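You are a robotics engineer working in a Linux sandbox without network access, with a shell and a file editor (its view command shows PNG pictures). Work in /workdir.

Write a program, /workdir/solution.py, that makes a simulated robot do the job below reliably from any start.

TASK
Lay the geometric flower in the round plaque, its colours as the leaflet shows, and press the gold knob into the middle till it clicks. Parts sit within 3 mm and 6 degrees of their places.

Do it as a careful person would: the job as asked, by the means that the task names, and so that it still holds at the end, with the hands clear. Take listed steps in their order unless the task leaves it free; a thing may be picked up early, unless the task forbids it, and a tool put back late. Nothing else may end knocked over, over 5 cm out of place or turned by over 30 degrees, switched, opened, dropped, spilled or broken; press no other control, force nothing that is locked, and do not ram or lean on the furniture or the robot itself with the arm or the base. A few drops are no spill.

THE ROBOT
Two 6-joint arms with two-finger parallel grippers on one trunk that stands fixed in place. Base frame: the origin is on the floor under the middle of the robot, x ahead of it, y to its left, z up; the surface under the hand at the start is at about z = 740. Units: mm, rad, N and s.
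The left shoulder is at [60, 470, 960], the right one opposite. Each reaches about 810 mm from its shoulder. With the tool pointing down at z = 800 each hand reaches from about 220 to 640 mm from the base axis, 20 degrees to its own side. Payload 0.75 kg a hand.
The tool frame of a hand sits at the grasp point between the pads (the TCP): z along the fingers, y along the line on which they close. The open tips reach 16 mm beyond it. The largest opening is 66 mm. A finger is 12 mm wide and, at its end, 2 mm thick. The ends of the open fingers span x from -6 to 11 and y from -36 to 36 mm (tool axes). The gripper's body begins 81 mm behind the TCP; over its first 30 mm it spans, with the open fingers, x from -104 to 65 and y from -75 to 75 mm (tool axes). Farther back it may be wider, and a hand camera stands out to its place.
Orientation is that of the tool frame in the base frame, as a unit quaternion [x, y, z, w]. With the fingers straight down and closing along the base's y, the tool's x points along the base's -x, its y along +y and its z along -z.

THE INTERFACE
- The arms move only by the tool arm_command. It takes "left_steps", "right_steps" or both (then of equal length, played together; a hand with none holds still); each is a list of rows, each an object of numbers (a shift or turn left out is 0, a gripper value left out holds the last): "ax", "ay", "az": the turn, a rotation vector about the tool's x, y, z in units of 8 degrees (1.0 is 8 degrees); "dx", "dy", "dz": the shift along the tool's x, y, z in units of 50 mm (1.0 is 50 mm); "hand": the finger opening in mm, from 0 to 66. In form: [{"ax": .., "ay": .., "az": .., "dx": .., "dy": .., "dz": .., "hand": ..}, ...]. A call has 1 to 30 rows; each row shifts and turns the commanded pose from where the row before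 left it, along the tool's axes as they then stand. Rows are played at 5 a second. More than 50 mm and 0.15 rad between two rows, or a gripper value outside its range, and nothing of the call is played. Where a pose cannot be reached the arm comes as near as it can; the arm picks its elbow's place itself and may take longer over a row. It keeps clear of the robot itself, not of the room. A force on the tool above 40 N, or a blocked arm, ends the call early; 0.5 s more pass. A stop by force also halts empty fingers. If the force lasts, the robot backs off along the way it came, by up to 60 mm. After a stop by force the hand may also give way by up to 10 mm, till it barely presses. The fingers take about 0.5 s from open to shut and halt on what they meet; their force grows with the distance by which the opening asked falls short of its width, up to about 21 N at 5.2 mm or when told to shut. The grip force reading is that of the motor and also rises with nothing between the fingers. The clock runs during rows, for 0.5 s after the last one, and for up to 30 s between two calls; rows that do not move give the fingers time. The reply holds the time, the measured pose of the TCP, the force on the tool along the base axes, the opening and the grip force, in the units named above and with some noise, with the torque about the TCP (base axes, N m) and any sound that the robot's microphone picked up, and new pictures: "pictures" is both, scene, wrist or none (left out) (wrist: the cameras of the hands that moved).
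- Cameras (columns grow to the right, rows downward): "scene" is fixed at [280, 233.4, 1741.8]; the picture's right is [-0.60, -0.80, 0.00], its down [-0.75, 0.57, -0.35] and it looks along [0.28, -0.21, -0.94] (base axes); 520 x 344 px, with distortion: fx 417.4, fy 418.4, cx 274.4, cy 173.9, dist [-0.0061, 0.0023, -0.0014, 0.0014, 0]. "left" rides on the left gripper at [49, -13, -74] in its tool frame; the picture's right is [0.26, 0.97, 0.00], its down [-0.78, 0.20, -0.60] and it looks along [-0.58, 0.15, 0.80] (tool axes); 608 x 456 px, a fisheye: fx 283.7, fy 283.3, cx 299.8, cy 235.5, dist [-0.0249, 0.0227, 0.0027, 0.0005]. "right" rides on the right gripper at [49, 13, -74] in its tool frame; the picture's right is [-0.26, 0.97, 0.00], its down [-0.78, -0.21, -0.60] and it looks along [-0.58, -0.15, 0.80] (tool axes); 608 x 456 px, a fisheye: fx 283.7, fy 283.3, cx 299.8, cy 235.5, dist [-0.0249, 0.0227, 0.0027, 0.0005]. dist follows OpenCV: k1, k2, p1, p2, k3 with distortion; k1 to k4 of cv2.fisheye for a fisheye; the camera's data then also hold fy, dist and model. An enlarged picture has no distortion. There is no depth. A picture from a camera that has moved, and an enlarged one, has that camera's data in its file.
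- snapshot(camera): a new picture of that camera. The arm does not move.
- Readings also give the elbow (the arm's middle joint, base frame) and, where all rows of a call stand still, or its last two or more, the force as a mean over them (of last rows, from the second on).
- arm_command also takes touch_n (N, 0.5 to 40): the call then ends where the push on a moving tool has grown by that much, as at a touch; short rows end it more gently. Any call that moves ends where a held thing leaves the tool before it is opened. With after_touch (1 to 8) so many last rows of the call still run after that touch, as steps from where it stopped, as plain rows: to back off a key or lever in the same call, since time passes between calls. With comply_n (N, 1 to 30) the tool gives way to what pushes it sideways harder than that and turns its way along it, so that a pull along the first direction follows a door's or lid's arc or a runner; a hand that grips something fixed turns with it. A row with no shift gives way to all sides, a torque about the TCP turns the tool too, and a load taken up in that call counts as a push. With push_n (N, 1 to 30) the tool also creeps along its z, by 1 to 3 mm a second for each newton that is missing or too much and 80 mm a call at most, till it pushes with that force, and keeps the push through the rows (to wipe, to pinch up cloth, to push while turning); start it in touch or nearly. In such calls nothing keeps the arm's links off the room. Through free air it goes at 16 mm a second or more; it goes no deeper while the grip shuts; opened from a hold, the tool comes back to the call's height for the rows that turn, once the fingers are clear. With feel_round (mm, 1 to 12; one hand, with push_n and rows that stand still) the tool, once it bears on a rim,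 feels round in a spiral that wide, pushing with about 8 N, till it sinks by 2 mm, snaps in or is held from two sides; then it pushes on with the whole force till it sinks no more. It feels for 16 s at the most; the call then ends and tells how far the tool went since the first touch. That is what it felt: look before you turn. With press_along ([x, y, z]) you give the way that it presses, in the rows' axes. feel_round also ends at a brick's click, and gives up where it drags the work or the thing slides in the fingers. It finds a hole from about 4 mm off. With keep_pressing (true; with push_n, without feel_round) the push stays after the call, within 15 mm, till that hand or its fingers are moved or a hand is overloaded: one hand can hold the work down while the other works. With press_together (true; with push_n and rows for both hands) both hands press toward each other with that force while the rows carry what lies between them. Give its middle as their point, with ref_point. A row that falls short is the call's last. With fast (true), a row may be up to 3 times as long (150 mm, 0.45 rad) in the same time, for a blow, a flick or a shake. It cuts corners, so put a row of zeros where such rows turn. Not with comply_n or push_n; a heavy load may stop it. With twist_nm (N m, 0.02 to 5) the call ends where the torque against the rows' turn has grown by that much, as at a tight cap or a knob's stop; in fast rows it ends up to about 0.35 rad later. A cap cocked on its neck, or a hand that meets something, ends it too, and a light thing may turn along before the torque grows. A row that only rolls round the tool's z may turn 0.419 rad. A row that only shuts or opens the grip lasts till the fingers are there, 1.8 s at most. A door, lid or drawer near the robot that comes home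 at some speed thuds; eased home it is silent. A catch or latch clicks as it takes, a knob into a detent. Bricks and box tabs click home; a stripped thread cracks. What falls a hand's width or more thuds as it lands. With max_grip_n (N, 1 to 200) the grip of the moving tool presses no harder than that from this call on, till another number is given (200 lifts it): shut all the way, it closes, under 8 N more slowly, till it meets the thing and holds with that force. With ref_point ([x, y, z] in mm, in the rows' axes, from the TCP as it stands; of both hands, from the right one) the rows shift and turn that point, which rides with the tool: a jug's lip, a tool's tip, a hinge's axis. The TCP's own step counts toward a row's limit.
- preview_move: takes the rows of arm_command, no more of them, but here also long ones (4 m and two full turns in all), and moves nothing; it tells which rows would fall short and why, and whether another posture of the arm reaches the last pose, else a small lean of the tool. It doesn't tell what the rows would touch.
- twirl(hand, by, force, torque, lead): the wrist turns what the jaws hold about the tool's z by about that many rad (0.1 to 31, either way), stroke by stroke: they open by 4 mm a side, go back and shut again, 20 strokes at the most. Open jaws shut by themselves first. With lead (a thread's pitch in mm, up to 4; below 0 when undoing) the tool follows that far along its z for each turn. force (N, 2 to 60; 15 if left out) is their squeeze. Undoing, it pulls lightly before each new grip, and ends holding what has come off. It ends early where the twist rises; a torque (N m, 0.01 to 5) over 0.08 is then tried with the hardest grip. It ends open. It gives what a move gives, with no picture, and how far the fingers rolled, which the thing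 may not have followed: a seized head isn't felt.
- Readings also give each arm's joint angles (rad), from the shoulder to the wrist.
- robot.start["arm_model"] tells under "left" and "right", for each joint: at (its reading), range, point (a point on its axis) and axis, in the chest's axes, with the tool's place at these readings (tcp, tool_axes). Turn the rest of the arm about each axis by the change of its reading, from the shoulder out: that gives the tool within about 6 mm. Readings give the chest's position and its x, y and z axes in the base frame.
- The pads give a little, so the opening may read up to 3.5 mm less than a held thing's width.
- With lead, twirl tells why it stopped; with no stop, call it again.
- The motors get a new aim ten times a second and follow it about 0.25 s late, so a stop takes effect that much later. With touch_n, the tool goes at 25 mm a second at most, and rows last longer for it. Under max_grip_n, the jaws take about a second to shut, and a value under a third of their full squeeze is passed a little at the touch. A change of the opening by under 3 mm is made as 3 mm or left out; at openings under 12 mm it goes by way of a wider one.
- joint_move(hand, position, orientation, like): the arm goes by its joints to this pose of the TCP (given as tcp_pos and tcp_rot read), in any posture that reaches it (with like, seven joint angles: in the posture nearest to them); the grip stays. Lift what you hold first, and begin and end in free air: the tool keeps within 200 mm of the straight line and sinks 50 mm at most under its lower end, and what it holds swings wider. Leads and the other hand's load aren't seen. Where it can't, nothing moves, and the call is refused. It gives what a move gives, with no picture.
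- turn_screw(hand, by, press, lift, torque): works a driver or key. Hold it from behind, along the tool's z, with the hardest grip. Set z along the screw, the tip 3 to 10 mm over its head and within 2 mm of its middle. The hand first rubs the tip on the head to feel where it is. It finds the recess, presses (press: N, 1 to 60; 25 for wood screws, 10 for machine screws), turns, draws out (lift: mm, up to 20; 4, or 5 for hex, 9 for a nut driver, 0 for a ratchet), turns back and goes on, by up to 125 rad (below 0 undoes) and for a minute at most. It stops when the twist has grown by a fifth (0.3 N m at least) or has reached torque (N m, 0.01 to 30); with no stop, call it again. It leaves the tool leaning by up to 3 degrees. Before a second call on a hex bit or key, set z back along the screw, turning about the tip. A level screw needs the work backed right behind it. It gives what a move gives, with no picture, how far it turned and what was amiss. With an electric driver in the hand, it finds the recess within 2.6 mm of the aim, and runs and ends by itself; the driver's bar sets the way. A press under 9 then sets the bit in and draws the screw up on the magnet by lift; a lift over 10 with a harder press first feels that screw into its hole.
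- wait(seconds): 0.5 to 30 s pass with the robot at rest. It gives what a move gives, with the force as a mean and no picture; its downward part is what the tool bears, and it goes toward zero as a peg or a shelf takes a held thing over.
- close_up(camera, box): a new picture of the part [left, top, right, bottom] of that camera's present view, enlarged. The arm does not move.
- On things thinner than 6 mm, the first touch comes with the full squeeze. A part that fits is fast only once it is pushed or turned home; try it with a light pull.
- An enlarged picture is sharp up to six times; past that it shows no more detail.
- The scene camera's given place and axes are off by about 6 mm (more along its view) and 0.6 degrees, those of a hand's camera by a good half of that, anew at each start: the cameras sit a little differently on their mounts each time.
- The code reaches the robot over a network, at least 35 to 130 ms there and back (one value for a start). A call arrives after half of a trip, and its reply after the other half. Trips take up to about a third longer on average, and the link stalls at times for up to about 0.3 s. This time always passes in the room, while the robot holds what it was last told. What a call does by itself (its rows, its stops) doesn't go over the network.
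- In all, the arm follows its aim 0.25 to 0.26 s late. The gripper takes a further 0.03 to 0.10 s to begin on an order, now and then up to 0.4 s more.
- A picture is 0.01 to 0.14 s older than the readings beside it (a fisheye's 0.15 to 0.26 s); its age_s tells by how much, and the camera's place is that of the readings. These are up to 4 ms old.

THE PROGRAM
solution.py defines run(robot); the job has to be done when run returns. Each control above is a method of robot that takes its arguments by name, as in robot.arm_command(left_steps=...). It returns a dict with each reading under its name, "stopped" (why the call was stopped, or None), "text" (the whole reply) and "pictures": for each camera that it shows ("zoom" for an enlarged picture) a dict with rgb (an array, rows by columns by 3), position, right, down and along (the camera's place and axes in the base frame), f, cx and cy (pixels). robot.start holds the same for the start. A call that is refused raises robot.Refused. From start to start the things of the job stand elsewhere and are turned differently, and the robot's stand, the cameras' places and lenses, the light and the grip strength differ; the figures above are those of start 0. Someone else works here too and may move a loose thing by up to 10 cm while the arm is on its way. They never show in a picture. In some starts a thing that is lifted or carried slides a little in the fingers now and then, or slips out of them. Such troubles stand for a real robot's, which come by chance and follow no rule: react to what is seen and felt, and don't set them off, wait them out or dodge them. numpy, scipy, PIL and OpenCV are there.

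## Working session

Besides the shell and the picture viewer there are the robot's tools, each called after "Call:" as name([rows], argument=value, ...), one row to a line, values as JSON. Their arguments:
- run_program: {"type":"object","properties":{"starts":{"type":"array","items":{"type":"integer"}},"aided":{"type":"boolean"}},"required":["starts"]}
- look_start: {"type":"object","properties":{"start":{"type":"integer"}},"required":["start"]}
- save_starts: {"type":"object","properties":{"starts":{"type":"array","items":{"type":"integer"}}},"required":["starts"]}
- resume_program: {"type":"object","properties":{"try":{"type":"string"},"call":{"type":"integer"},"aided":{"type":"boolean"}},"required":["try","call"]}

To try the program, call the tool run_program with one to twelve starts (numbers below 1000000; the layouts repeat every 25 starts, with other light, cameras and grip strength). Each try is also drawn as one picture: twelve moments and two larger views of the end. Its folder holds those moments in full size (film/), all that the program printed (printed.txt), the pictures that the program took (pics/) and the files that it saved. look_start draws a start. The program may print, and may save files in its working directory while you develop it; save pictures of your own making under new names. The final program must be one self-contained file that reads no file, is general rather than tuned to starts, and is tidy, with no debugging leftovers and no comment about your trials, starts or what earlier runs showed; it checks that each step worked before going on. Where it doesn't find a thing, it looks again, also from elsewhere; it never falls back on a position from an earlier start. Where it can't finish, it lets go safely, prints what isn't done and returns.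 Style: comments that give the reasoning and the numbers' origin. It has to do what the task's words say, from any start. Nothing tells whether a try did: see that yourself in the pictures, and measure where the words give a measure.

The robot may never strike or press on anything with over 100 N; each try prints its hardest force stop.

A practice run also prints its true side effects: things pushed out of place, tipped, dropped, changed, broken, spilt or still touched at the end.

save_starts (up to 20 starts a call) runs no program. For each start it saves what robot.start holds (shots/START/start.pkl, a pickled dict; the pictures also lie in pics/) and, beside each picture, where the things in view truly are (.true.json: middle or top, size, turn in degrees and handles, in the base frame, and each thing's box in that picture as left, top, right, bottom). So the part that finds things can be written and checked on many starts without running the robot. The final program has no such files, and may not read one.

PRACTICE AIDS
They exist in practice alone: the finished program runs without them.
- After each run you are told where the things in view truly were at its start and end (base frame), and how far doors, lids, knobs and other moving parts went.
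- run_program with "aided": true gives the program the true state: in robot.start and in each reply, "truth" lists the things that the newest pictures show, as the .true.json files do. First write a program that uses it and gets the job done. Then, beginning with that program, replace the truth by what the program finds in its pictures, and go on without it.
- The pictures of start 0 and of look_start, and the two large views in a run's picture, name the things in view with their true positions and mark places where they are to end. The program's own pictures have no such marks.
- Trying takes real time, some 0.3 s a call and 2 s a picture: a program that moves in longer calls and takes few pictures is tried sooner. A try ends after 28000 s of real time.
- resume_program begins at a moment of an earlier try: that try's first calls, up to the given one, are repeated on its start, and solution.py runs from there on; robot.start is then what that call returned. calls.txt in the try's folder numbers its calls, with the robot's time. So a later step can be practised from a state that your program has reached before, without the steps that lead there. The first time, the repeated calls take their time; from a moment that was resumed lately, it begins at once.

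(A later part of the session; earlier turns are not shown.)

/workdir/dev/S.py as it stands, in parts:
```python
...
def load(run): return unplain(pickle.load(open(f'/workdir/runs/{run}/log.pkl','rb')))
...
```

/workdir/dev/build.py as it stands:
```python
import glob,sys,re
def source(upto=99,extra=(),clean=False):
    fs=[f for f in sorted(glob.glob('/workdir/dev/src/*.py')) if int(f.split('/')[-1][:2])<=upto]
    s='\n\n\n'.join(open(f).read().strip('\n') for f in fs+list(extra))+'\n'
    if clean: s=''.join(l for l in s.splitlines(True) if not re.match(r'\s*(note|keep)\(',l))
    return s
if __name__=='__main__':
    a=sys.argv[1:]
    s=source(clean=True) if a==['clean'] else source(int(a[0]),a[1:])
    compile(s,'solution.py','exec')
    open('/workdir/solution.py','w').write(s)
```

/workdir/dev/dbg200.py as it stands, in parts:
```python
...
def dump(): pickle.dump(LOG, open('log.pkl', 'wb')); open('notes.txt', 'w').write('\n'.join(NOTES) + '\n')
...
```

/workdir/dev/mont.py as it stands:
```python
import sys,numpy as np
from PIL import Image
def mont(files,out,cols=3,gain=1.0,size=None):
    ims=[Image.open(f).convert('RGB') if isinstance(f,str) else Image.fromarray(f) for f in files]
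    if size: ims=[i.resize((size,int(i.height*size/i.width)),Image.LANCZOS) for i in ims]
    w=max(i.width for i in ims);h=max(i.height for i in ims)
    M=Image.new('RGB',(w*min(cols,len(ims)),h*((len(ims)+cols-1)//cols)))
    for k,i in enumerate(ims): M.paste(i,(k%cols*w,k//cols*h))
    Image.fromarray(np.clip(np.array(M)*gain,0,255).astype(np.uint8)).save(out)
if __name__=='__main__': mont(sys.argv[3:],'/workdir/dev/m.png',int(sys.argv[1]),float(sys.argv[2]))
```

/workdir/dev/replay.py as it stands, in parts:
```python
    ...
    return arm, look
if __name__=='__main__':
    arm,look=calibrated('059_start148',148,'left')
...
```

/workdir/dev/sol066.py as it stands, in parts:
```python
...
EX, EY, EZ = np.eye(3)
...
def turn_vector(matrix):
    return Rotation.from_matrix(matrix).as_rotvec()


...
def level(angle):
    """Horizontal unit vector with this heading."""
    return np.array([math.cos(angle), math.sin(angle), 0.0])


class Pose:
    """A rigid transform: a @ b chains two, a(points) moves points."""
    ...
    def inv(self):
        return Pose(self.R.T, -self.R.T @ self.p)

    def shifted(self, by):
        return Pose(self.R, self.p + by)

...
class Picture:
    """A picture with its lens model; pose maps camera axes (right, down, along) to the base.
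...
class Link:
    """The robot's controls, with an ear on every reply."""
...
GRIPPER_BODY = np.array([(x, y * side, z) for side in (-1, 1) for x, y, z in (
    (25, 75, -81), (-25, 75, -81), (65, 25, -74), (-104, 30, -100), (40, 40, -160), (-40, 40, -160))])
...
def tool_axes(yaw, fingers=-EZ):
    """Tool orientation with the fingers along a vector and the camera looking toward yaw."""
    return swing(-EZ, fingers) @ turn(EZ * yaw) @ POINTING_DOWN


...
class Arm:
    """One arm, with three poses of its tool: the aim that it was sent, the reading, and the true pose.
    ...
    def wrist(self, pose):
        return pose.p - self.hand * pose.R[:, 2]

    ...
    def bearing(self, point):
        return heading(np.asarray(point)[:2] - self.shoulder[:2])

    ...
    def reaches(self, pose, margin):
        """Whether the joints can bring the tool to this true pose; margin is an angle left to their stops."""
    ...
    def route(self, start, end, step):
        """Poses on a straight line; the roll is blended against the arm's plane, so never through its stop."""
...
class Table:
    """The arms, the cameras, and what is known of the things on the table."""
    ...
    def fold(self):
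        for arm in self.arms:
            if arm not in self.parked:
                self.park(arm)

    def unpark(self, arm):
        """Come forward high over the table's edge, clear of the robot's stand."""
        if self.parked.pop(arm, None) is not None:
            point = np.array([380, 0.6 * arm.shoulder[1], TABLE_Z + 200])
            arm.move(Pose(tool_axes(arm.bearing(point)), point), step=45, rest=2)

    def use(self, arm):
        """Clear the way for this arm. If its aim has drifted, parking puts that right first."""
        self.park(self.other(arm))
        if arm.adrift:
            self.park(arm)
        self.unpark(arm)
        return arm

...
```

```bash
cd /workdir; grep -v " feel \| slide " runs/068_start176/notes.txt | awk '$1<215' | grep -v "dq.*res \[[0-9., ]\{1,22\}\]" | cut -c1-200
cat > solution.py <<'E'
def run(robot):
    print("\n".join(l for l in robot.start["text"].split("\n") if not l.startswith(("right","chest","taken"))and "it has an f" not in l))
E
```

```text
1 KEYS ['stopped', 'text', 'time_s', 'chest position', 'chest axes', 'pictures']
3 RESET left [-0.9, 0.8, -2.2]
4 reset left [-0.8, 0.0, -2.2]
5 RESET right [-1.2, -0.3, -0.4]
6 reset right [-1.2, -0.2, -0.9]
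8 scene plaque 775 [505.9, -42.7, 771.1] [0.1, 0.1, -29.4]
12 UNSURE set()
13 leaflet 0.89 25.0 [-112.0, -143.5] [1.9, -1.22, 1.74, -1.2, 1.88, -1.2]
13 leaflet 0.89 25.0 [-112.0, -143.5] [1.87, 1.18, 1.88, 1.15, 1.91, 1.18]
16 plaque 75 359 [2.9, 33.4, -11.7] [3.4, 4.6, 9.8]
18 plaque 25 218 [-0.8, 0.4, -1.3] [-0.0, -0.0, -0.1]
18 plaque 12 217 [-0.8, 0.4, -1.3] [-0.1, -0.1, -0.1]
18 plaque 0 204 [-0.8, 0.4, -1.4] [0.1, -0.0, -0.1]
20 plaque 25 467 [2.5, -1.9, 1.2] [-0.3, -0.1, 0.2]
22 plaque 25 359 [-1.2, -2.0, -0.1] [0.0, 0.2, -0.0]
24 plaque 25 364 [-0.8, 0.3, 0.0] [0.2, -0.2, 0.1]
24 left dq [-1.75, -0.38, 0.68, 4.14, -4.06, 7.22] shift [-7.0, -2.9, -2.3] cam [-0.1, -0.2, 0.0] [0.7, -1.8, -1.8] res [0.7, 1.5, 1.0, 1.3, 1.1]
26 plaque 25 156 [-0.6, 0.5, -0.2] [0.1, -0.1, -0.0]
26 plaque 12 160 [-0.7, 0.6, -0.3] [0.1, -0.2, -0.0]
26 plaque 0 161 [-0.7, 0.5, -0.3] [0.1, -0.2, -0.0]
26 left dq [-1.6, -0.33, 0.43, 4.11, -3.87, 7.38] shift [-8.2, -3.4, -4.3] cam [-0.07, -0.19, 0.0] [0.6, -1.7, -3.1] res [1.0, 1.4, 0.9, 1.1, 0.7, 1.3]
28 plaque 25 350 [-0.4, -0.3, 0.5] [-0.0, -0.1, 0.0]
28 left dq [-1.47, -0.27, 0.33, 4.1, -3.82, 7.52] shift [-9.2, -4.1, -4.6] cam [-0.05, -0.2, 0.0] [0.6, -1.6, -3.4] res [1.0, 1.4, 0.9, 0.9, 0.7, 1.0, 0.9]
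32 pressed [1.7, -0.3, 1.8] [0.0, 1.7, -1.0] [0.7, 0.4, 10.0]
33 plaque 0 218 [0.1, -1.3, 0.4] [-0.1, 0.0, 0.1]
34 left dq [-1.48, -0.28, 0.31, 4.1, -3.79, 7.5] shift [-9.1, -4.0, -3.6] cam [-0.05, -0.2, 0.0] [0.6, -1.6, -2.2] res [1.1, 1.4, 0.9, 1.1, 0.7, 1.1, 1.0]
35 RESET left [0.5, 0.6, -4.0]
36 reset left [0.4, 0.6, -3.9]
38 scene plaque 772 [508.9, -46.5, 762.0] [0.0, -0.0, 30.6]
41 plaque 75 451 [1.9, 2.9, 7.3] [-0.2, -1.8, -0.4]
43 plaque 25 467 [1.9, -0.8, 0.1] [-0.2, -0.2, -0.0]
45 plaque 25 484 [-5.3, 2.2, -0.6] [-0.1, -0.3, 0.1]
47 plaque 25 554 [0.7, -1.2, -0.2] [-0.3, -0.0, -0.1]
49 plaque 25 537 [0.3, -0.3, -0.1] [0.1, 0.1, 0.0]
49 right dq [-0.33, -0.63, 0.55, 0.6, 2.16, -0.82] shift [8.5, 1.5, -5.7] cam [-0.06, -0.26, -0.0] [-4.1, 2.2, 1.3] res [0.7, 0.5, 0.7, 0.8, 0.5]
51 plaque 25 399 [-0.3, 0.1, -0.1] [0.0, -0.1, -0.1]
51 right dq [-0.27, -0.59, 0.43, 0.6, 2.25, -0.77] shift [8.8, 0.9, -6.3] cam [-0.07, -0.26, -0.0] [-4.0, 2.2, 0.9] res [0.9, 0.3, 0.7, 0.9, 0.8, 0.7]
53 plaque 25 499 [0.7, 0.2, 0.2] [0.0, -0.0, 0.0]
53 right dq [-0.27, -0.42, 0.27, 0.59, 2.25, -0.76] shift [8.3, 0.6, -5.3] cam [-0.06, -0.26, -0.0] [-3.9, 2.1, 1.1] res [1.0, 0.3, 1.1, 0.9, 0.8, 0.9, 1.0]
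59 pressed [-0.0, 0.1, -2.8] [-2.1, -3.0, 0.5] [-4.5, -4.6, 14.2]
60 plaque 0 257 [0.5, -0.0, -0.4] [-0.0, -0.1, -0.0]
61 right dq [-0.3, -0.39, 0.28, 0.59, 2.21, -0.79] shift [8.1, 0.8, -2.6] cam [-0.06, -0.26, -0.0] [-3.9, 2.1, 3.5] res [1.0, 0.4, 1.2, 1.0, 0.8, 1.3, 0.8]
62 RESET right [0.6, 0.3, -3.9]
63 reset right [0.5, 0.3, -3.9]
65 scene plaque 770 [508.9, -46.4, 762.2] [0.0, -0.0, 30.5]
65 ALIGN [-0.5, -1.6, 0.0]
67 scene plaque 769 [509.6, -45.0, 761.6] [-0.0, 0.0, 30.5]
71 UNSURE set()
71 DRAW [509.5, -44.9, 762.0] 30.5 goal [363.4, -5.0, 762.0] 30.5
77 plaque 0 315 [1.5, -1.6, -0.0] [0.1, -0.1, 0.2]
79 fingers [1.1, 1.3, -5.7] [-3.4, 1.5, -1.8] 1.5
81 plaque 0 293 [-1.3, 1.3, -0.3] [-0.1, -0.1, -0.1]
83 fingers [-1.5, -1.5, -6.0] [-1.6, -1.2, -1.3] 0.4
94 RESET left [-2.8, 1.1, -8.3]
95 reset left [-2.5, 0.4, -7.2]
96 RESET right [-1.4, 0.0, -10.1]
97 reset right [-2.2, -0.5, -7.7]
99 scene plaque 776 [364.5, -7.5, 762.7] [0.1, -0.0, 31.0]
103 UNSURE set()
103 DRAW [364.5, -7.7, 762.0] 31.0 goal [363.4, -5.0, 762.0] 30.5
106    fits ([0.1, -0.0, 0.0], [-0.3, -0.8, -0.0], 0.91) 0.9
106 find yellow petal [478.4, 293.8, 742.7] [-0.0, -0.0, 29.0] 0.9
106 PLAN yellow petal pocket 4 direct True lengthwise False [0.0, -0.21] cost 0.1 opening 41.0
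109    fits ([0.1, -0.0, -0.1], [-0.3, -0.3, -0.1], 0.86) 0.83
109 find yellow petal [478.9, 295.2, 742.7] [-0.0, -0.0, 28.0] 0.83
109    fits ([0.1, -0.0, -0.1], [-0.4, -0.2, -0.1], 0.86) 0.83
109 find yellow petal [478.9, 295.2, 742.7] [-0.0, -0.0, 28.0] 0.83
109    fits ([0.1, -0.0, -0.1], [-0.3, -0.2, -0.1], 0.86) 0.83
109 find yellow petal [478.9, 295.2, 742.7] [-0.0, -0.0, 28.0] 0.83
109    fits ([0.1, -0.0, -0.1], [-0.4, -0.2, -0.1], 0.86) 0.83
109 find yellow petal [478.9, 295.2, 742.7] [-0.0, -0.0, 28.0] 0.83
111 pick err [0.4, 1.1, 0.2]
113 width 23.9
116    fits ([-0.0, -0.0, 0.0], [-0.0, 0.1, 0.0], 0.97) 0.98
116 held [6.3, 0.6, 24.8] [0.0, 0.6, 2.0] [0.1, 0.0, -0.5] 0.98
117 plaque 0 365 [-1.5, -1.5, 0.7] [0.0, 0.0, 0.1]
117 hover [1.7, -1.0, 20.1] [-0.1, -7.4, -1.0]
119    fits ([-0.1, -0.0, 0.1], [-0.0, 0.4, 0.1], 0.95) 0.95
119 held [6.5, 0.6, 24.6] [-0.3, -0.0, 0.2] [-0.0, 0.0, 0.0] 0.95
120 plaque 0 337 [0.1, 0.2, 0.5] [-0.0, 0.0, -0.0]
120 hover [2.4, -0.6, 2.3] [-0.3, -7.4, 0.0]
121 hover [4.4, 0.4, 4.0] [0.0, -7.9, 0.1]
122 dip   [4.8, 0.2, -5.8] [-0.1, -8.0, -0.1] [-3.4, 5.8, 2.3]
123 ahead [0.6, 0.8, -6.7] [0.4, -7.8, -0.4] [5.1, -11.2, -4.6]
124 half  [0.5, 1.2, -6.4] [0.4, 1.3, -4.6] [0.2, -3.8, 0.1] [-6.3, 5.3, 5.6]
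125 level [0.5, 1.2, -6.5] [0.4, 0.1, -0.1] [-4.4, 5.9, 4.8]
130 plaque 0 505 [0.5, 0.3, 0.9] [-0.1, -0.1, -0.0]
130 askew False
130 seated yellow petal [0.2, 0.0, -0.1] 0.6 0.89 aside 0.2
130 DRAW [363.6, -8.7, 762.0] 31.0 goal [363.4, -5.0, 762.0] 30.5
132    fits ([0.9, -0.4, 1.6], [-3.6, 0.4, 0.5], 0.88) 0.86
132 find yellow petal [553.1, 196.8, 743.8] [-0.0, 0.0, 137.4] 0.86
132    fits ([0.9, -0.4, 1.6], [-3.6, 0.3, 0.5], 0.89) 0.86
132 find yellow petal [553.1, 196.8, 743.8] [-0.0, 0.0, 137.4] 0.86
132    fits ([0.9, -0.4, 1.6], [-3.6, 0.4, 0.5], 0.88) 0.86
132 find yellow petal [553.1, 196.8, 743.8] [-0.0, 0.0, 137.4] 0.86
132    fits ([0.9, -0.4, 1.6], [-3.6, 0.4, 0.5], 0.89) 0.86
132 find yellow petal [553.1, 196.8, 743.8] [-0.0, 0.0, 137.4] 0.86
132 PLAN yellow petal pocket 0 direct True lengthwise False [3.14, 0.0] cost 0.0 opening 41.0
135    fits ([0.0, -0.0, 0.1], [-0.4, 0.8, 0.0], 0.97) 0.97
135 find yellow petal [552.8, 196.9, 744.2] [0.0, 0.0, 137.3] 0.97
137 pick err [-0.0, 0.0, 0.1]
139 width 23.9
142    fits ([-0.1, -0.0, -0.1], [-0.0, 0.7, -0.1], 0.99) 0.99
142 held [0.7, 0.5, 22.1] [-1.8, -0.5, 3.5] [0.0, 0.0, -0.5] 0.99
143 plaque 0 385 [1.4, -0.1, 0.5] [-0.0, -0.0, 0.1]
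143 hover [-1.6, 0.7, 29.9] [-0.3, 7.8, -0.6]
145    fits ([-0.0, -0.0, -0.0], [-0.0, 0.2, -0.0], 0.99) 0.99
145 held [0.8, 0.5, 22.0] [0.2, 0.0, 0.1] [0.0, 0.0, 0.0] 0.99
146 plaque 0 346 [-0.1, -0.0, 0.3] [-0.0, -0.1, -0.0]
146 hover [-5.6, 0.6, 4.3] [-0.1, 7.7, 0.2]
147 hover [-5.8, -0.0, 2.7] [-0.0, 7.8, 0.3]
148 hover [-5.2, 0.0, 3.0] [-0.0, 7.8, 0.2]
149 dip   [-4.2, 0.7, -2.6] [0.2, 8.0, -0.1] [0.8, -1.1, 0.8]
150 ahead [-0.5, -1.1, -5.2] [-0.1, 7.3, -0.1] [0.9, 3.3, 2.2]
151 half  [0.2, -1.2, -6.8] [0.2, -1.0, -5.0] [-0.2, 3.5, -0.3] [-4.2, 9.5, 6.1]
152 level [0.8, -0.5, -5.6] [-0.2, -0.0, -0.4] [-5.0, 7.5, 8.9]
157 plaque 0 499 [-1.0, 0.9, 0.1] [-0.1, -0.0, -0.1]
157 askew False
157 seated yellow petal [-0.3, -0.4, -0.9] 1.4 0.94 aside 0.5
157 DRAW [363.8, -8.0, 762.0] 31.0 goal [363.4, -5.0, 762.0] 30.5
159    fits ([0.1, -0.2, 0.1], [-2.2, -1.5, 0.6], 0.93) 0.88
159 find yellow petal [644.6, 176.3, 742.5] [-0.0, -0.0, 30.2] 0.88
159 PLAN yellow petal pocket 2 direct True lengthwise False [3.14, -0.56] cost 1.9 opening 43.3
162    fits ([1.4, -0.6, 0.1], [-2.5, -7.2, 0.9], 0.97) 0.97
162 find yellow petal [642.6, 179.0, 746.7] [-0.0, -0.0, 29.3] 0.97
164 pick err [1.4, -0.9, -1.7]
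166 width 23.9
169    fits ([0.7, -0.0, 0.3], [-0.3, -4.1, 0.6], 0.83) 0.81
169 held [-11.5, 0.0, 23.8] [-4.1, -0.0, -1.7] [0.6, -0.1, -1.1] 0.81
170 plaque 0 450 [0.4, 0.8, 0.0] [-0.2, 0.2, -0.0]
170 hover [-2.6, -4.5, 26.3] [1.0, 7.5, -0.9]
171 hover [-0.5, -2.0, 19.2] [0.0, 7.7, -0.1]
173    fits ([0.4, 0.0, 0.1], [-0.1, -2.1, 0.2], 0.83) 0.8
173 held [-11.3, 0.0, 23.8] [0.1, -0.0, 0.1] [-0.1, -0.1, 0.1] 0.8
174 plaque 0 425 [0.2, 0.0, 0.2] [-0.2, 0.1, -0.0]
174 hover [-3.5, -1.1, 5.3] [-0.4, 7.8, 0.0]
175 dip   [-2.9, 0.4, -2.8] [0.1, 7.6, 0.2] [0.1, -1.2, 1.3]
176 ahead [-0.1, -0.7, -4.7] [0.2, 7.6, -0.1] [-3.8, 5.1, 2.2]
177 half  [0.2, -1.0, -5.2] [0.2, -1.1, -3.5] [-0.4, 3.6, 0.2] [1.4, -4.2, -1.5]
178 level [7.5, 4.6, 4.7] [-0.9, -0.9, 1.4] [2.8, -1.6, 1.4]
181    fits ([0.6, -0.1, 0.0], [-0.2, -3.5, 0.4], 0.91) 0.77
181 held [-11.5, 0.4, 23.5] [-0.2, -0.3, 0.2] [-1.1, -3.6, 1.8] 0.91
182 plaque 0 442 [0.1, 0.2, 0.2] [-0.2, 0.1, 0.0]
182 hover [-5.4, -0.7, 23.1] [-0.6, 4.5, 1.5]
184    fits ([-0.1, 0.1, 0.0], [0.2, 0.7, -0.3], 0.85) 0.81
184 held [-11.3, 0.2, 23.1] [-0.0, 0.1, 0.4] [0.0, 0.6, -0.1] 0.85
185 plaque 0 417 [-0.1, -0.0, -0.1] [-0.2, 0.1, 0.0]
185 hover [-4.2, -1.4, 4.4] [0.3, 8.5, -0.1]
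186 hover [-3.7, -1.7, 4.5] [-0.1, 7.9, 0.0]
187 hover [-3.4, -0.5, 3.9] [-0.1, 7.9, 0.1]
188 dip   [-3.8, 1.0, -2.2] [0.2, 7.6, 0.1] [-1.5, 1.5, 6.8]
189 ahead [0.7, -0.2, -2.3] [-0.0, 7.5, -0.4] [-4.2, 4.8, 3.9]
190 half  [1.4, -0.6, -2.0] [1.4, -0.7, -0.2] [-0.1, 3.7, 0.2] [-1.9, -0.1, 1.3]
191 half  [1.1, -0.6, -2.9] [1.1, -0.6, -1.2] [-0.2, 3.6, 0.1] [-0.6, -1.4, 4.0]
192 level [1.5, -0.8, -1.7] [-0.8, -0.2, 1.0] [2.5, -3.7, 5.6]
195    fits ([0.1, -0.0, 0.0], [-0.0, -0.5, 0.1], 0.83) 0.81
195 held [-11.3, 0.4, 23.2] [0.0, -0.2, -0.0] [-0.3, -0.5, 0.5] 0.83
196 plaque 0 431 [-0.2, -0.3, 0.2] [-0.2, 0.1, -0.0]
196 hover [-4.4, 1.1, 22.9] [0.2, 7.5, 0.7]
198    fits ([-0.0, -0.0, -0.0], [-0.1, 0.0, 0.0], 0.82) 0.95
198 held [-11.2, 0.3, 23.0] [0.1, 0.1, 0.2] [-0.0, 0.0, 0.0] 0.95
199 plaque 0 412 [0.0, 0.2, 0.1] [-0.2, 0.1, -0.0]
199 hover [-4.2, -0.5, 3.0] [0.1, 8.1, -0.1]
200 dip   [-2.6, 0.2, -1.9] [-0.1, 7.9, -0.1] [-0.1, -1.1, 1.8]
201 ahead [0.8, 0.0, -2.6] [-0.0, 7.5, 0.1] [-3.3, 4.0, 1.5]
202 half  [1.3, -0.3, -2.0] [1.3, -0.5, -0.3] [-0.2, 3.6, 0.3] [-0.4, -2.2, 1.0]
203 half  [1.3, -0.2, -2.1] [1.3, -0.4, -0.3] [-0.2, 3.8, 0.3] [-0.8, -3.0, 2.3]
204 level [1.6, -0.6, -2.2] [-0.4, -0.0, 0.7] [-1.0, -1.0, 3.7]
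204 PUT DOWN [330.0, 245.0, 740.0] left for left
213    fits ([-0.9, -0.3, 1.8], [-4.0, -0.4, -0.6], 0.85) 0.89
213 find yellow petal [331.9, 244.9, 736.8] [-0.0, -0.0, 18.7] 0.89
213 PLAN yellow petal pocket 2 direct True lengthwise False [0.0, 0.0] cost 0.0 opening 41.0
```

Call:
resume_program(try="067_start176", call=194)

```text
start 176: the program ran to its end; ended at 311 s after 0 calls; force stops 0; side effects: petal is still touched; picture: runs/069_start176/film.png
truly, at the start (base frame, mm): round plaque middle [508.0, -46.0, 751.0], turned -89.0 degrees; yellow petal middle [475.0, 295.0, 754.0], turned -152.0 degrees; teal petal middle [478.0, 205.0, 754.0], turned -5.0 degrees; yellow petal middle [638.0, 180.0, 754.0], turned -151.0 degrees; teal petal middle [478.0, 141.0, 754.0], turned 3.0 degrees; yellow petal middle [549.0, 199.0, 754.0], turned -42.0 degrees; teal petal middle [563.0, 284.0, 754.0], turned 147.0 degrees; blue petal middle [469.0, -250.0, 754.0], turned 26.0 degrees; green petal middle [441.0, -377.0, 753.0], turned 85.0 degrees; blue petal middle [594.0, -240.0, 754.0], turned -5.0 degrees; green petal middle [541.0, -398.0, 754.0], turned 44.0 degrees; blue petal middle [587.0, -307.0, 754.0], turned -108.0 degrees; green petal middle [674.0, -338.0, 754.0], turned -133.0 degrees; gold knob middle [639.0, 257.0, 756.0], turned -69.0 degrees; slim petal board middle [548.0, 205.0, 743.0], turned -90.0 degrees; wide petal board middle [557.0, -306.0, 743.0], turned -87.0 degrees
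truly, at the end (base frame, mm): round plaque middle [360.0, -8.0, 751.0], turned -88.0 degrees; yellow petal middle [362.0, -60.0, 765.0], turned 92.0 degrees; teal petal middle [478.0, 205.0, 754.0], turned -5.0 degrees; yellow petal middle [317.0, 10.0, 803.0], turned 151.0 degrees; teal petal middle [478.0, 141.0, 754.0], turned 3.0 degrees; yellow petal middle [404.0, 18.0, 765.0], turned 32.0 degrees; teal petal middle [563.0, 284.0, 754.0], turned 147.0 degrees; blue petal middle [469.0, -250.0, 754.0], turned 26.0 degrees; green petal middle [441.0, -377.0, 753.0], turned 85.0 degrees; blue petal middle [594.0, -240.0, 754.0], turned -5.0 degrees; green petal middle [541.0, -398.0, 754.0], turned 44.0 degrees; blue petal middle [587.0, -307.0, 754.0], turned -108.0 degrees; green petal middle [674.0, -338.0, 754.0], turned -133.0 degrees; gold knob middle [639.0, 257.0, 756.0], turned -69.0 degrees; slim petal board middle [548.0, 205.0, 743.0], turned -90.0 degrees; wide petal board middle [557.0, -306.0, 743.0], turned -87.0 degrees
time_s: 310.5
left_tcp_pos: [337.6, 36.4, 818.5]
left_tcp_rot: [0.938, -0.116, 0.314, 0.091]
left_contact_force: [0.5, 0.1, 16.6]
left_wrist_torque: [0.99, 2.53, -0.21]
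left_width: 23.9
left_grip_force: 31.1
left_joint angles: [1.168, 0.539, 0.0, 1.812, -1.051, 0.513, -1.351]
left_elbow: [140.9, 280.7, 1187.1]
left hand out of reach, approached as far as the arm can: row 3 (row 3: the arm would meet the robot's body; short by 12.0 mm and 0.052 rad)
left joints allow a turn about the tool's z of: [1.745, -4.363]
```

Call:
resume_program(try="067_start176", call=196)

```text
start 176: the program ran to its end; ended at 314 s after 0 calls; force stops 0; side effects: petal is still touched; picture: runs/070_start176/film.png
truly, at the start (base frame, mm): round plaque middle [508.0, -46.0, 751.0], turned -89.0 degrees; yellow petal middle [475.0, 295.0, 754.0], turned -152.0 degrees; teal petal middle [478.0, 205.0, 754.0], turned -5.0 degrees; yellow petal middle [638.0, 180.0, 754.0], turned -151.0 degrees; teal petal middle [478.0, 141.0, 754.0], turned 3.0 degrees; yellow petal middle [549.0, 199.0, 754.0], turned -42.0 degrees; teal petal middle [563.0, 284.0, 754.0], turned 147.0 degrees; blue petal middle [469.0, -250.0, 754.0], turned 26.0 degrees; green petal middle [441.0, -377.0, 753.0], turned 85.0 degrees; blue petal middle [594.0, -240.0, 754.0], turned -5.0 degrees; green petal middle [541.0, -398.0, 754.0], turned 44.0 degrees; blue petal middle [587.0, -307.0, 754.0], turned -108.0 degrees; green petal middle [674.0, -338.0, 754.0], turned -133.0 degrees; gold knob middle [639.0, 257.0, 756.0], turned -69.0 degrees; slim petal board middle [548.0, 205.0, 743.0], turned -90.0 degrees; wide petal board middle [557.0, -306.0, 743.0], turned -87.0 degrees
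truly, at the end (base frame, mm): round plaque middle [360.0, -8.0, 751.0], turned -88.0 degrees; yellow petal middle [362.0, -60.0, 765.0], turned 92.0 degrees; teal petal middle [478.0, 205.0, 754.0], turned -5.0 degrees; yellow petal middle [302.0, 117.0, 803.0], turned -175.0 degrees; teal petal middle [478.0, 141.0, 754.0], turned 3.0 degrees; yellow petal middle [404.0, 18.0, 765.0], turned 32.0 degrees; teal petal middle [563.0, 284.0, 754.0], turned 147.0 degrees; blue petal middle [469.0, -250.0, 754.0], turned 26.0 degrees; green petal middle [441.0, -377.0, 753.0], turned 85.0 degrees; blue petal middle [594.0, -240.0, 754.0], turned -5.0 degrees; green petal middle [541.0, -398.0, 754.0], turned 44.0 degrees; blue petal middle [587.0, -307.0, 754.0], turned -108.0 degrees; green petal middle [674.0, -338.0, 754.0], turned -133.0 degrees; gold knob middle [639.0, 257.0, 756.0], turned -69.0 degrees; slim petal board middle [548.0, 205.0, 743.0], turned -90.0 degrees; wide petal board middle [557.0, -306.0, 743.0], turned -87.0 degrees
time_s: 314.0
left_tcp_pos: [313.1, 141.3, 820.4]
left_tcp_rot: [0.937, 0.15, 0.313, -0.032]
left_contact_force: [2.5, -3.8, 5.1]
left_wrist_torque: [-0.26, 1.0, 0.16]
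left_width: 23.9
left_grip_force: 31.1
left_joint angles: [1.204, 0.452, 0.0, 1.958, -0.883, 0.88, -0.984]
left_elbow: [125.9, 296.7, 1204.1]
left hand out of reach, approached as far as the arm can: row 7 (row 7: the arm would meet the robot's body; short by 13.0 mm and 0.07 rad)
left joints allow a turn about the tool's z of: [0.0, 0.0]
```

Call:
resume_program(try="067_start176", call=222)

```text
start 176: the program ran to its end; ended at 357 s after 0 calls; force stops 1, the hardest at 42 N; side effects: none; picture: runs/071_start176/film.png
truly, at the start (base frame, mm): round plaque middle [508.0, -46.0, 751.0], turned -89.0 degrees; yellow petal middle [475.0, 295.0, 754.0], turned -152.0 degrees; teal petal middle [478.0, 205.0, 754.0], turned -5.0 degrees; yellow petal middle [638.0, 180.0, 754.0], turned -151.0 degrees; teal petal middle [478.0, 141.0, 754.0], turned 3.0 degrees; yellow petal middle [549.0, 199.0, 754.0], turned -42.0 degrees; teal petal middle [563.0, 284.0, 754.0], turned 147.0 degrees; blue petal middle [469.0, -250.0, 754.0], turned 26.0 degrees; green petal middle [441.0, -377.0, 753.0], turned 85.0 degrees; blue petal middle [594.0, -240.0, 754.0], turned -5.0 degrees; green petal middle [541.0, -398.0, 754.0], turned 44.0 degrees; blue petal middle [587.0, -307.0, 754.0], turned -108.0 degrees; green petal middle [674.0, -338.0, 754.0], turned -133.0 degrees; gold knob middle [639.0, 257.0, 756.0], turned -69.0 degrees; slim petal board middle [548.0, 205.0, 743.0], turned -90.0 degrees; wide petal board middle [557.0, -306.0, 743.0], turned -87.0 degrees
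truly, at the end (base frame, mm): round plaque middle [360.0, -8.0, 751.0], turned -88.0 degrees; yellow petal middle [362.0, -60.0, 765.0], turned 92.0 degrees; teal petal middle [478.0, 205.0, 754.0], turned -5.0 degrees; yellow petal middle [296.0, 126.0, 749.0], turned 179.0 degrees; teal petal middle [478.0, 141.0, 754.0], turned 3.0 degrees; yellow petal middle [404.0, 18.0, 765.0], turned 32.0 degrees; teal petal middle [563.0, 284.0, 754.0], turned 147.0 degrees; blue petal middle [469.0, -250.0, 754.0], turned 26.0 degrees; green petal middle [441.0, -377.0, 753.0], turned 85.0 degrees; blue petal middle [594.0, -240.0, 754.0], turned -5.0 degrees; green petal middle [541.0, -398.0, 754.0], turned 44.0 degrees; blue petal middle [587.0, -307.0, 754.0], turned -108.0 degrees; green petal middle [674.0, -338.0, 754.0], turned -133.0 degrees; gold knob middle [639.0, 257.0, 756.0], turned -69.0 degrees; slim petal board middle [548.0, 205.0, 743.0], turned -90.0 degrees; wide petal board middle [557.0, -306.0, 743.0], turned -87.0 degrees
time_s: 357.3
left_tcp_pos: [304.3, 135.9, 780.5]
left_tcp_rot: [-0.077, 0.996, 0.005, -0.037]
left_contact_force: [-0.5, 0.5, 0.2]
left_mean force: [-10.04, 14.34, 36.25]
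left_wrist_torque: [0.05, -0.04, -0.07]
left_width: 40.7
left_grip_force: 0.1
left_joint angles: [0.911, 0.543, 0.0, 1.787, 0.077, 0.862, 1.016]
left_elbow: [186.0, 307.1, 1186.1]
left joints allow a turn about the tool's z of: [4.014, -1.92]
stops so far: 1, the hardest at 42 N
stopped in row 4 (left hand): the force on the tool passed its limit at 42 N (the readings are from after the stop); the commanded pose is now the measured one
```

```bash
cd /workdir/dev; ls -t | head -80 | tr '\n' ' '; grep -l preview_move *.py ../runs/*/solution.py 2>/dev/null | head; P=../runs/067_start176/pics; python3 mont.py 2 2.2 $P/242_left.png $P/225_left.png $P/292_left.png $P/301_right.png
```

```text
m.png e066.txt src_066 sol066.py inj2.py _all.py t148.py src_059 fstat.py replay.py tilt.py sagstat.py r158.py e058.txt chk.py sol058.py src_057 src_054 fing.py hstat.py tip.npy tipfit.py sol053.py src_053 src_050 f5.py keep_sol.py f4.py f3.py inj.py f2.txt f2.py f1.py src_045 w2.py w1.py dbg200.py src_037 sol037.py z.png tfar.py y4.py y2.py y3.py tcorr.py y1.py src_030 tpush.py c4.py c3_old.txt c3.py c2.py strips.pkl c1.py x6.py src r2.py r1.py build.py src_022 k9.py ins.py summ.py dbg.py k8.py src_020 k7.py k6.py kn.py k5.py sol020.py k4.py k3.py k2.py k1.py und.py d3.py ed.py src_old l1.py dbg.py
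dbg200.py
e3.py
keep_sol.py
sol020.py
../runs/006_start13/solution.py
../runs/006_start4/solution.py
../runs/008_start4/solution.py
../runs/009_start1/solution.py
../runs/009_start13/solution.py
```

View /workdir/dev/m.png

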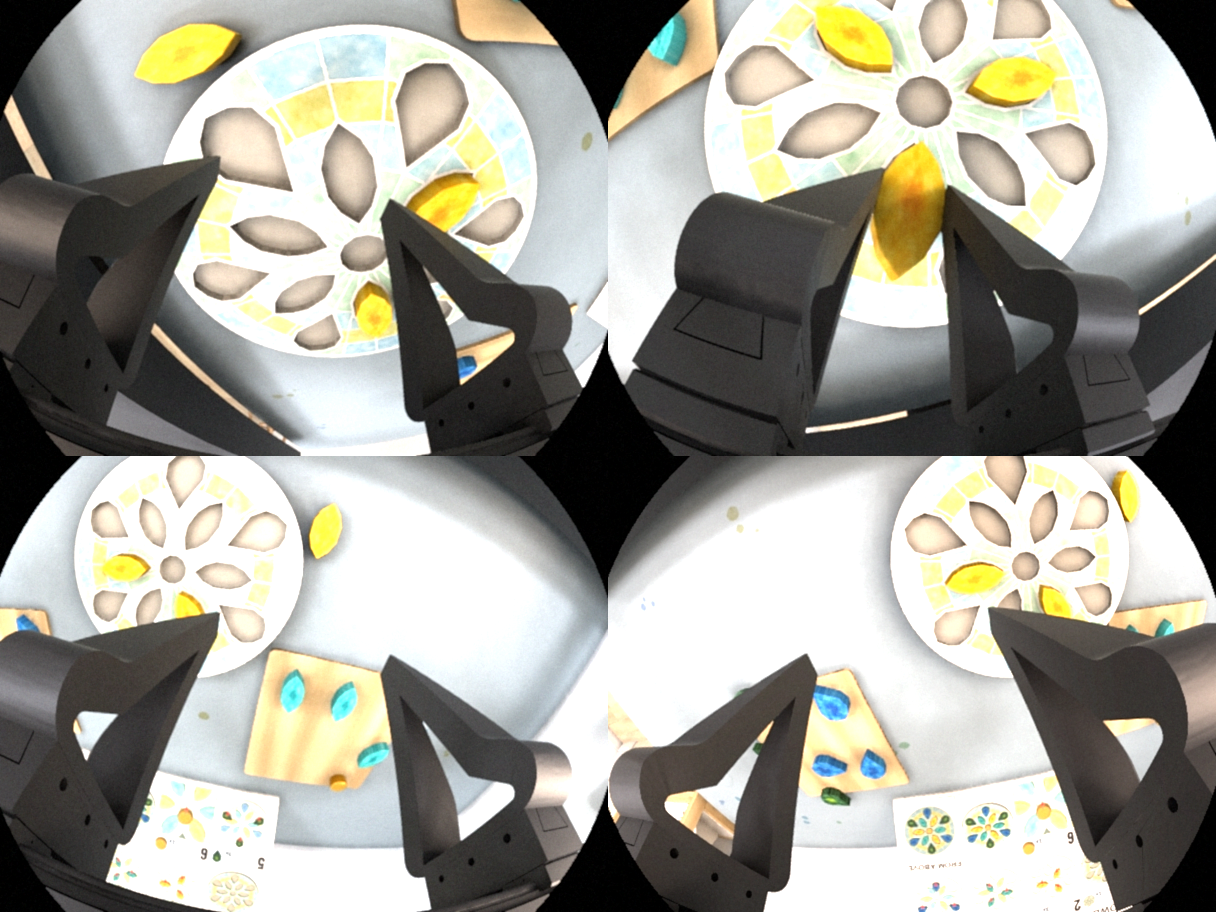

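```bash
cd /workdir/dev; cat S.py; cat e3.py | head -50; cat > st1.py <<'E'
from S import *
class R: pass
R.start=pickle.load(open('/workdir/shots/1/start.pkl','rb'))
arm=Arm(Link(R),'left'); print(arm.upper,arm.fore,arm.hand,arm.shoulder)
np.set_printoptions(precision=1,suppress=True)
for p,q in (([337.6,36.4,818.5],[0.938,-0.116,0.314,0.091]),([313.1,141.3,820.4],[0.937,0.15,0.313,-0.032])):
    P=Pose(Rotation.from_quat(q).as_matrix(),p); print('wrist',arm.wrist(P)-P.p, arm.wrist(P)); print(P(GRIPPER_BODY))
E
ls ../shots | head -30 | tr '\n' ' '; python3 st1.py
```

```text
import build as _b, pickle, json, time, glob, sys
from PIL import Image
from mont import mont
_s=_b.source(); open('/workdir/dev/_all.py','w').write(_s)
exec(compile(_s,'/workdir/dev/_all.py','exec'))
def note(*a): pass
def keep(*a,**k): pass
def f1(v): return np.round(np.asarray(v, float), 1).tolist()
def f2(v): return np.round(np.asarray(v, float), 2).tolist()
np.set_printoptions(precision=2,suppress=True,linewidth=200)
def eul(P): return np.degrees(Rotation.from_matrix(P.R).as_euler('xyz'))
def unplain(v):
    if isinstance(v,tuple) and len(v) and isinstance(v[0],str) and v[0]=='Pose': return Pose(v[1],v[2])
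    if isinstance(v,tuple) and len(v) and isinstance(v[0],str) and v[0]=='Picture':
        p=Picture.__new__(Picture); p.__dict__.update({k:unplain(x) for k,x in v[1].items()}); return p
    if isinstance(v,list): return [unplain(x) for x in v]
    if isinstance(v,dict): return {k:unplain(x) for k,x in v.items()}
    return v
def load(run): return unplain(pickle.load(open(f'/workdir/runs/{run}/log.pkl','rb')))
def truth_of(n):
    out={}
    for c in ('scene','left','right'):
        t=json.load(open(f'/workdir/shots/{n}/pics/000_{c}.true.json')); t=t['things'] if isinstance(t,dict) else t
        for x in t: out[(x['name'],tuple(x['centre']))]=x
    return list(out.values())
def overlay(pic,kind,pose,im=None,col=(255,0,255),up=1):
    im=(pic.rgb.copy() if up==1 else cv2.resize(pic.rgb,None,fx=up,fy=up,interpolation=cv2.INTER_CUBIC)) if im is None else im
    c=kind.silhouette(pose.inv().p); pts=np.vstack([np.linspace(a,b,5) for a,b in zip(c,np.roll(c,-1,0))])
    uv=(pic.pixels(pose(pts))+.5)*up-.5; cv2.polylines(im,[np.int32(uv*16)],True,col,1,cv2.LINE_AA,4); return im
KN={k.name:k for k in KINDS}
def pic_file(path, white=None):
    d=json.load(open(path[:-4]+'.json')); d['rgb']=np.array(Image.open(path).convert('RGB')); return Picture(d,white)
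def run(robot):
    L=Arm(robot,'left'); R=Arm(robot,'right')
    rng=np.random.default_rng(1)
    try:
        L.go([300,500,950],tool(0),tag='park')
        R.go([400,-100,900],tool(1.5),tag='side',pictures='both')
        R.go([400,-100,830],tool(2.8),tag='back',pictures='both')
        R.go([400,-100,830],tool(1.5),tag='side')
        R.go([400,-100,830],tool(0),tag='side')
        for yaw in (0,0.8,1.57,2.4,3.0):
            for z in (775,):
                for x in (300,280,260,240,220,200):
                    rows=R.rows([x,-50,z],tool(yaw),step=1000,astep=10)
                    r=robot.preview_move(right_steps=rows); print(yaw,x,z,r['text'][:200])
        for A,sg,O in ((R,-1,L),(L,1,R)):
            O.go([300,-sg*500,950],tool(0),tag='park')
            for xy in ([380,sg*40],[460,sg*100],[330,-sg*20],[480,sg*180]):
                a0=math.atan2(xy[1]-sg*470,xy[0]-60)
                for dy in (0,-1.2,-2.4,-1.2,0,1.2,2.4,1.2):
                    A.go([*xy,rng.uniform(830,880)],tool(a0+dy,rng.uniform(0,0.25),a0),tag='cal',hold=2,pictures='wrist')
    finally: dump()
0 1 10 100 101 102 103 104 105 106 107 108 109 11 110 111 112 113 114 115 116 117 118 119 12 13 14 148 15 158 305.82493358128926 299.9836995571593 199.7438860140655 [ 59.8 470.2 960.2]
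wrist [-113.4   48.6  157.1] [224.2  85.  975.6]
[[331.6 123.9 890.1]
 [292.8 131.9 859.6]
 [352.9  67.9 913.9]
 [208.4 106.1 830.7]
 [288.8 107.2 964.8]
 [226.7 120.  916. ]
 [290.4 -19.6 904.8]
 [251.6 -11.6 874.3]
 [339.1  20.1 918.8]
 [191.9  48.7 836.6]
 [266.8  30.7 972.6]
 [204.7  43.5 923.8]]
wrist [-115.3  -30.8  160.2] [197.8 110.5 980.6]
[[262.7 206.8 897.7]
 [224.8 193.8 867.9]
 [312.2 170.7 917.7]
 [167.4 127.3 837.5]
 [239.  165.2 971.2]
 [178.3 144.3 923.5]
 [307.9  63.9 902.8]
 [270.   50.8 873. ]
 [327.2 123.1 919.4]
 [185.5  70.2 839.6]
 [263.1  89.  973.9]
 [202.4  68.1 926.2]]
```

```bash
cd /workdir/dev; cat > pv.py <<'E'
import pickle
def note(*a): pass
def keep(*a, **k): pass
def f1(v): return v
def run(robot):
    table = Table(robot)
    table.scene.whole = Picture(robot.start['pictures']['scene'])
    table.fold(); arm = table.left; table.unpark(arm)
    rng = np.random.default_rng(3); out = []
    def rows(poses):
        r, last = [], arm.aim
        for aim in poses:
            step = last.inv() @ aim
            r.append(dict(zip(("dx", "dy", "dz", "ax", "ay", "az"), map(float, np.r_[step.p / 50, np.degrees(turn_vector(step.R)) / 8]))))
            last = aim
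        return r
    while len(out) < 700:
        y, z = rng.uniform(-90, 260), rng.uniform(760, 850)
        b = arm.bearing([310, y]); lean = rng.choice([0, rng.uniform(0, 0.35), rng.uniform(0.3, 0.9), rng.uniform(0.3, 0.9)])
        d = b + rng.uniform(-1.2, 1.5); roll = rng.uniform(-2.7, 2.7)
        R = tool_axes(b + roll, math.sin(lean) * level(d) - math.cos(lean) * EZ)
        lo = Pose(R, [0, y, z])(GRIPPER_BODY)[:, 0].min()
        x0 = 262 - lo
        first = Pose(R, [x0, y, z])
        if not arm.reaches(first, 0.02): continue
        way = arm.route(arm.aim, first, 1000); way = way[:-1:max(1, len(way) // 3)][1:4] + [first]
        poses = [first.shifted(-EX * 6 * k) for k in range(1, 26)]
        t = robot.preview_move(left_steps=rows(way + poses))['text']
        if len(out) < 3: print(t[:700])
        out.append((R, first.p, len(way), t))
    pickle.dump(out, open('pv.pkl', 'wb'))
E
python3 - <<'E'
import build
s=build.source(99,['pv.py']); open('/workdir/solution.py','w').write(s)
E
sed -n 1,40p src/60_scene.py
```

```text
# ---------------------------------------------------------------- The view from above

# The stretch of table in which things are looked for: all that the arms can reach.
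WORK_X = (215, 810)
BOARD_Z = TABLE_Z + 5  # parts lie on boards 6 mm thick, or half off them


class SceneCamera:
    """The fixed camera. Its given pose is put right once, by the plaque lying level on the table."""

    def __init__(self, link):
        self.link, self.fix, self.is_fixed, self.white = link, Pose(), False, None
        self.whole = Picture(link.start["pictures"]["scene"])

    def look(self, points=None):
        """The whole view, or the part around these points enlarged."""
        box = None
        if points is not None:
            uv = self.whole.pixels((self.fix @ self.whole.pose).inv()(points))
            size = np.array(self.whole.rgb.shape[1::-1])
            low = np.clip(uv.min(0), 0, size - 40)
            box = np.r_[low, np.clip(uv.max(0), low + 40, size)]
        picture = self.link.picture("scene", box, self.white)
        picture.pose = self.fix @ picture.pose
        return picture

    def area(self, xs, ys):
        return self.look(np.array([(x, y, TABLE_Z + 14) for x in xs for y in ys]))

    def plaque(self, yaw, filled):
        """The plaque's pose, with a yaw near this one, and an enlarged picture of it; or None."""
        rough = search_plaque(self.look(), PLAQUE_Z, np.array([250, 700]), np.array([-280, 320]), yaw, filled)
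        picture = self.area(*(rough.p[k] + np.array([-135, 135]) for k in (0, 1)))
        pose, agree = fit_plaque(picture, picture.pose.inv() @ rough, (6, 5, 4, 4, 2.5, 1.5, 0.8, 0.6))
        seen = picture.pose @ pose
        note('scene plaque', agree, f1(seen.p), f1(eul(seen)))
        eye = picture.pose.p
        # The camera's errors make up to 3 % of its distance; the leaflet's print would seem over twice as far.
        if agree < AGREE_PLENTY or seen.tilt > 0.1 or abs(seen.p[2] - PLAQUE_Z) > 0.1 * np.linalg.norm(seen.p - eye):
            return None
```

Call:
run_program(starts=[176])

```text
start 176: the program ran to its end; ended at 125 s after 705 calls; force stops 0; side effects: none; picture: runs/072_start176/film.png
truly, at the start (base frame, mm): round plaque middle [508.0, -46.0, 751.0], turned -89.0 degrees; yellow petal middle [475.0, 295.0, 754.0], turned -152.0 degrees; teal petal middle [478.0, 205.0, 754.0], turned -5.0 degrees; yellow petal middle [638.0, 180.0, 754.0], turned -151.0 degrees; teal petal middle [478.0, 141.0, 754.0], turned 3.0 degrees; yellow petal middle [549.0, 199.0, 754.0], turned -42.0 degrees; teal petal middle [563.0, 284.0, 754.0], turned 147.0 degrees; blue petal middle [469.0, -250.0, 754.0], turned 26.0 degrees; green petal middle [441.0, -377.0, 753.0], turned 85.0 degrees; blue petal middle [594.0, -240.0, 754.0], turned -5.0 degrees; green petal middle [541.0, -398.0, 754.0], turned 44.0 degrees; blue petal middle [587.0, -307.0, 754.0], turned -108.0 degrees; green petal middle [674.0, -338.0, 754.0], turned -133.0 degrees; gold knob middle [639.0, 257.0, 756.0], turned -69.0 degrees; slim petal board middle [548.0, 205.0, 743.0], turned -90.0 degrees; wide petal board middle [557.0, -306.0, 743.0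], turned -87.0 degrees
truly, at the end (base frame, mm): round plaque middle [508.0, -46.0, 751.0], turned -89.0 degrees; yellow petal middle [475.0, 295.0, 754.0], turned -152.0 degrees; teal petal middle [478.0, 205.0, 754.0], turned -5.0 degrees; yellow petal middle [638.0, 180.0, 754.0], turned -151.0 degrees; teal petal middle [478.0, 141.0, 754.0], turned 3.0 degrees; yellow petal middle [549.0, 199.0, 754.0], turned -42.0 degrees; teal petal middle [563.0, 284.0, 754.0], turned 147.0 degrees; blue petal middle [469.0, -250.0, 754.0], turned 26.0 degrees; green petal middle [441.0, -377.0, 753.0], turned 85.0 degrees; blue petal middle [594.0, -240.0, 754.0], turned -5.0 degrees; green petal middle [541.0, -398.0, 754.0], turned 44.0 degrees; blue petal middle [587.0, -307.0, 754.0], turned -108.0 degrees; green petal middle [674.0, -338.0, 754.0], turned -133.0 degrees; gold knob middle [639.0, 257.0, 756.0], turned -69.0 degrees; slim petal board middle [548.0, 205.0, 743.0], turned -90.0 degrees; wide petal board middle [557.0, -306.0, 743.0], turned -87.0 degrees
every row is in reach
left hand would fall short: row 22, 23, 24, 25, 26, 27, 28 (row 22: the arm would meet the robot's body; short by 7.0 mm and 0.0 rad; no clear posture reaches the last pose from here)
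left hand would fall short: row 18, 19, 20, 21, 22, 23, 24, 25, 26, 27, 28 (row 18: the arm would meet the robot's body; short by 5.0 mm and 0.0 rad; no clear posture reaches the last pose from here)
```

```bash
cd /workdir/dev; cat > st2.py <<'E'
from S import *
import re, collections
class R_: pass
R_.start=pickle.load(open('/workdir/shots/1/start.pkl','rb'))
arm=Arm(Link(R_),'left')
D=pickle.load(open('/workdir/runs/072_start176/pv.pkl','rb'))
why=collections.Counter(); hits=[]; free=[]
for R,p,n,t in D:
    m=re.search(r'\(row (\d+): ([^;]*); short by ([\d.]+) mm and ([\d.]+) rad',t)
    if not m: why['free']+=1; free.append(Pose(R,p-EX*150)); continue
    k=int(m[1])-n; why[m[2]]+=1
    if k<=0: why['early']+=1
    if 'body' in m[2] and k>0: hits.append((Pose(R,p-EX*(6*k-float(m[3]))),float(m[3]),float(m[4]),Pose(R,p-EX*6*k)))
    elif k>1: free.append(Pose(R,p-EX*6*(k-1)))
if __name__=='__main__':
    print(why); print(np.percentile([h[1] for h in hits],[0,10,50,90,100]),np.percentile([h[2] for h in hits],[0,10,50,90,100]))
    import matplotlib; matplotlib.use('Agg'); import matplotlib.pyplot as plt
    f,a=plt.subplots(2,2,figsize=(15,11))
    for P,s,r,_ in hits:
        b=P(GRIPPER_BODY); low=b[b[:,2]<900]; 
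        if not len(low): low=b
        q=low[low[:,0].argmin()]; k=np.argmin(np.linalg.norm(b-q,axis=1))%6
        c='rgbkcm'[k]
        a[0,0].plot(q[1],q[0],c+'.'); a[0,1].plot(q[2],q[0],c+'.'); w=arm.wrist(P); a[1,0].plot(w[1],w[0],c+'.'); a[1,1].plot(math.pi-P.tilt,q[0],c+'.')
    for x,t in zip(a.flat,('x vs y','x vs z','wrist','x vs lean')): x.set_title(t); x.grid()
    plt.tight_layout(); plt.savefig('m.png',dpi=90)
E
python3 st2.py
```

```text
Counter({"the arm would meet the robot's body": 565, 'free': 124, 'joint 6 at its end (1 is at the shoulder)': 11, 'early': 3})
[ 3.  4.  6.  9. 10.] [0. 0. 0. 0. 0.]Traceback (most recent call last):
  File "/workdir/dev/st2.py", line 17, in <module>
    import matplotlib; matplotlib.use('Agg'); import matplotlib.pyplot as plt
    ^^^^^^^^^^^^^^^^^
ModuleNotFoundError: No module named 'matplotlib'
```

```bash
cd /workdir/dev; cat > st3.py <<'E'
from st2 import *
def scatter(pts,xr,yr,title,W=760,H=480):
    im=np.full((H,W,3),255,np.uint8)
    X=lambda x:int(40+(x-xr[0])/(xr[1]-xr[0])*(W-50)); Y=lambda y:int(H-25-(y-yr[0])/(yr[1]-yr[0])*(H-40))
    for x in np.linspace(*xr,11): cv2.line(im,(X(x),0),(X(x),H-25),(220,)*3); cv2.putText(im,'%g'%round(x,2),(X(x)-12,H-8),0,.4,(0,0,0))
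    for y in np.linspace(*yr,11): cv2.line(im,(40,Y(y)),(W,Y(y)),(220,)*3); cv2.putText(im,'%g'%round(y,2),(2,Y(y)+4),0,.4,(0,0,0))
    for x,y,c in pts: cv2.circle(im,(X(x),Y(y)),2,c,-1)
    cv2.putText(im,title,(300,14),0,.5,(0,0,0)); return im
C=[(255,0,0),(0,170,0),(0,0,255),(0,0,0),(0,200,200),(255,0,255)]
if __name__=='__main__':
    A=[[],[],[],[]]
    for P,s,r,_ in hits:
        b=P(GRIPPER_BODY); i=np.argmin(b[:,0]+1000*(b[:,2]>900)); q=b[i]; c=C[i%6]; w=arm.wrist(P)
        A[0].append((q[1],q[0],c)); A[1].append((q[2],q[0],c)); A[2].append((w[1],w[0],c)); A[3].append((math.pi-P.tilt,q[0],c))
    mont([scatter(A[0],(-200,300),(110,260),'x vs y'),scatter(A[1],(760,960),(110,260),'x vs z'),scatter(A[2],(-100,400),(50,350),'wrist'),scatter(A[3],(0,1),(110,260),'x vs lean')],'m.png',2)
E
python3 st3.py
```

```text
(no output)
```

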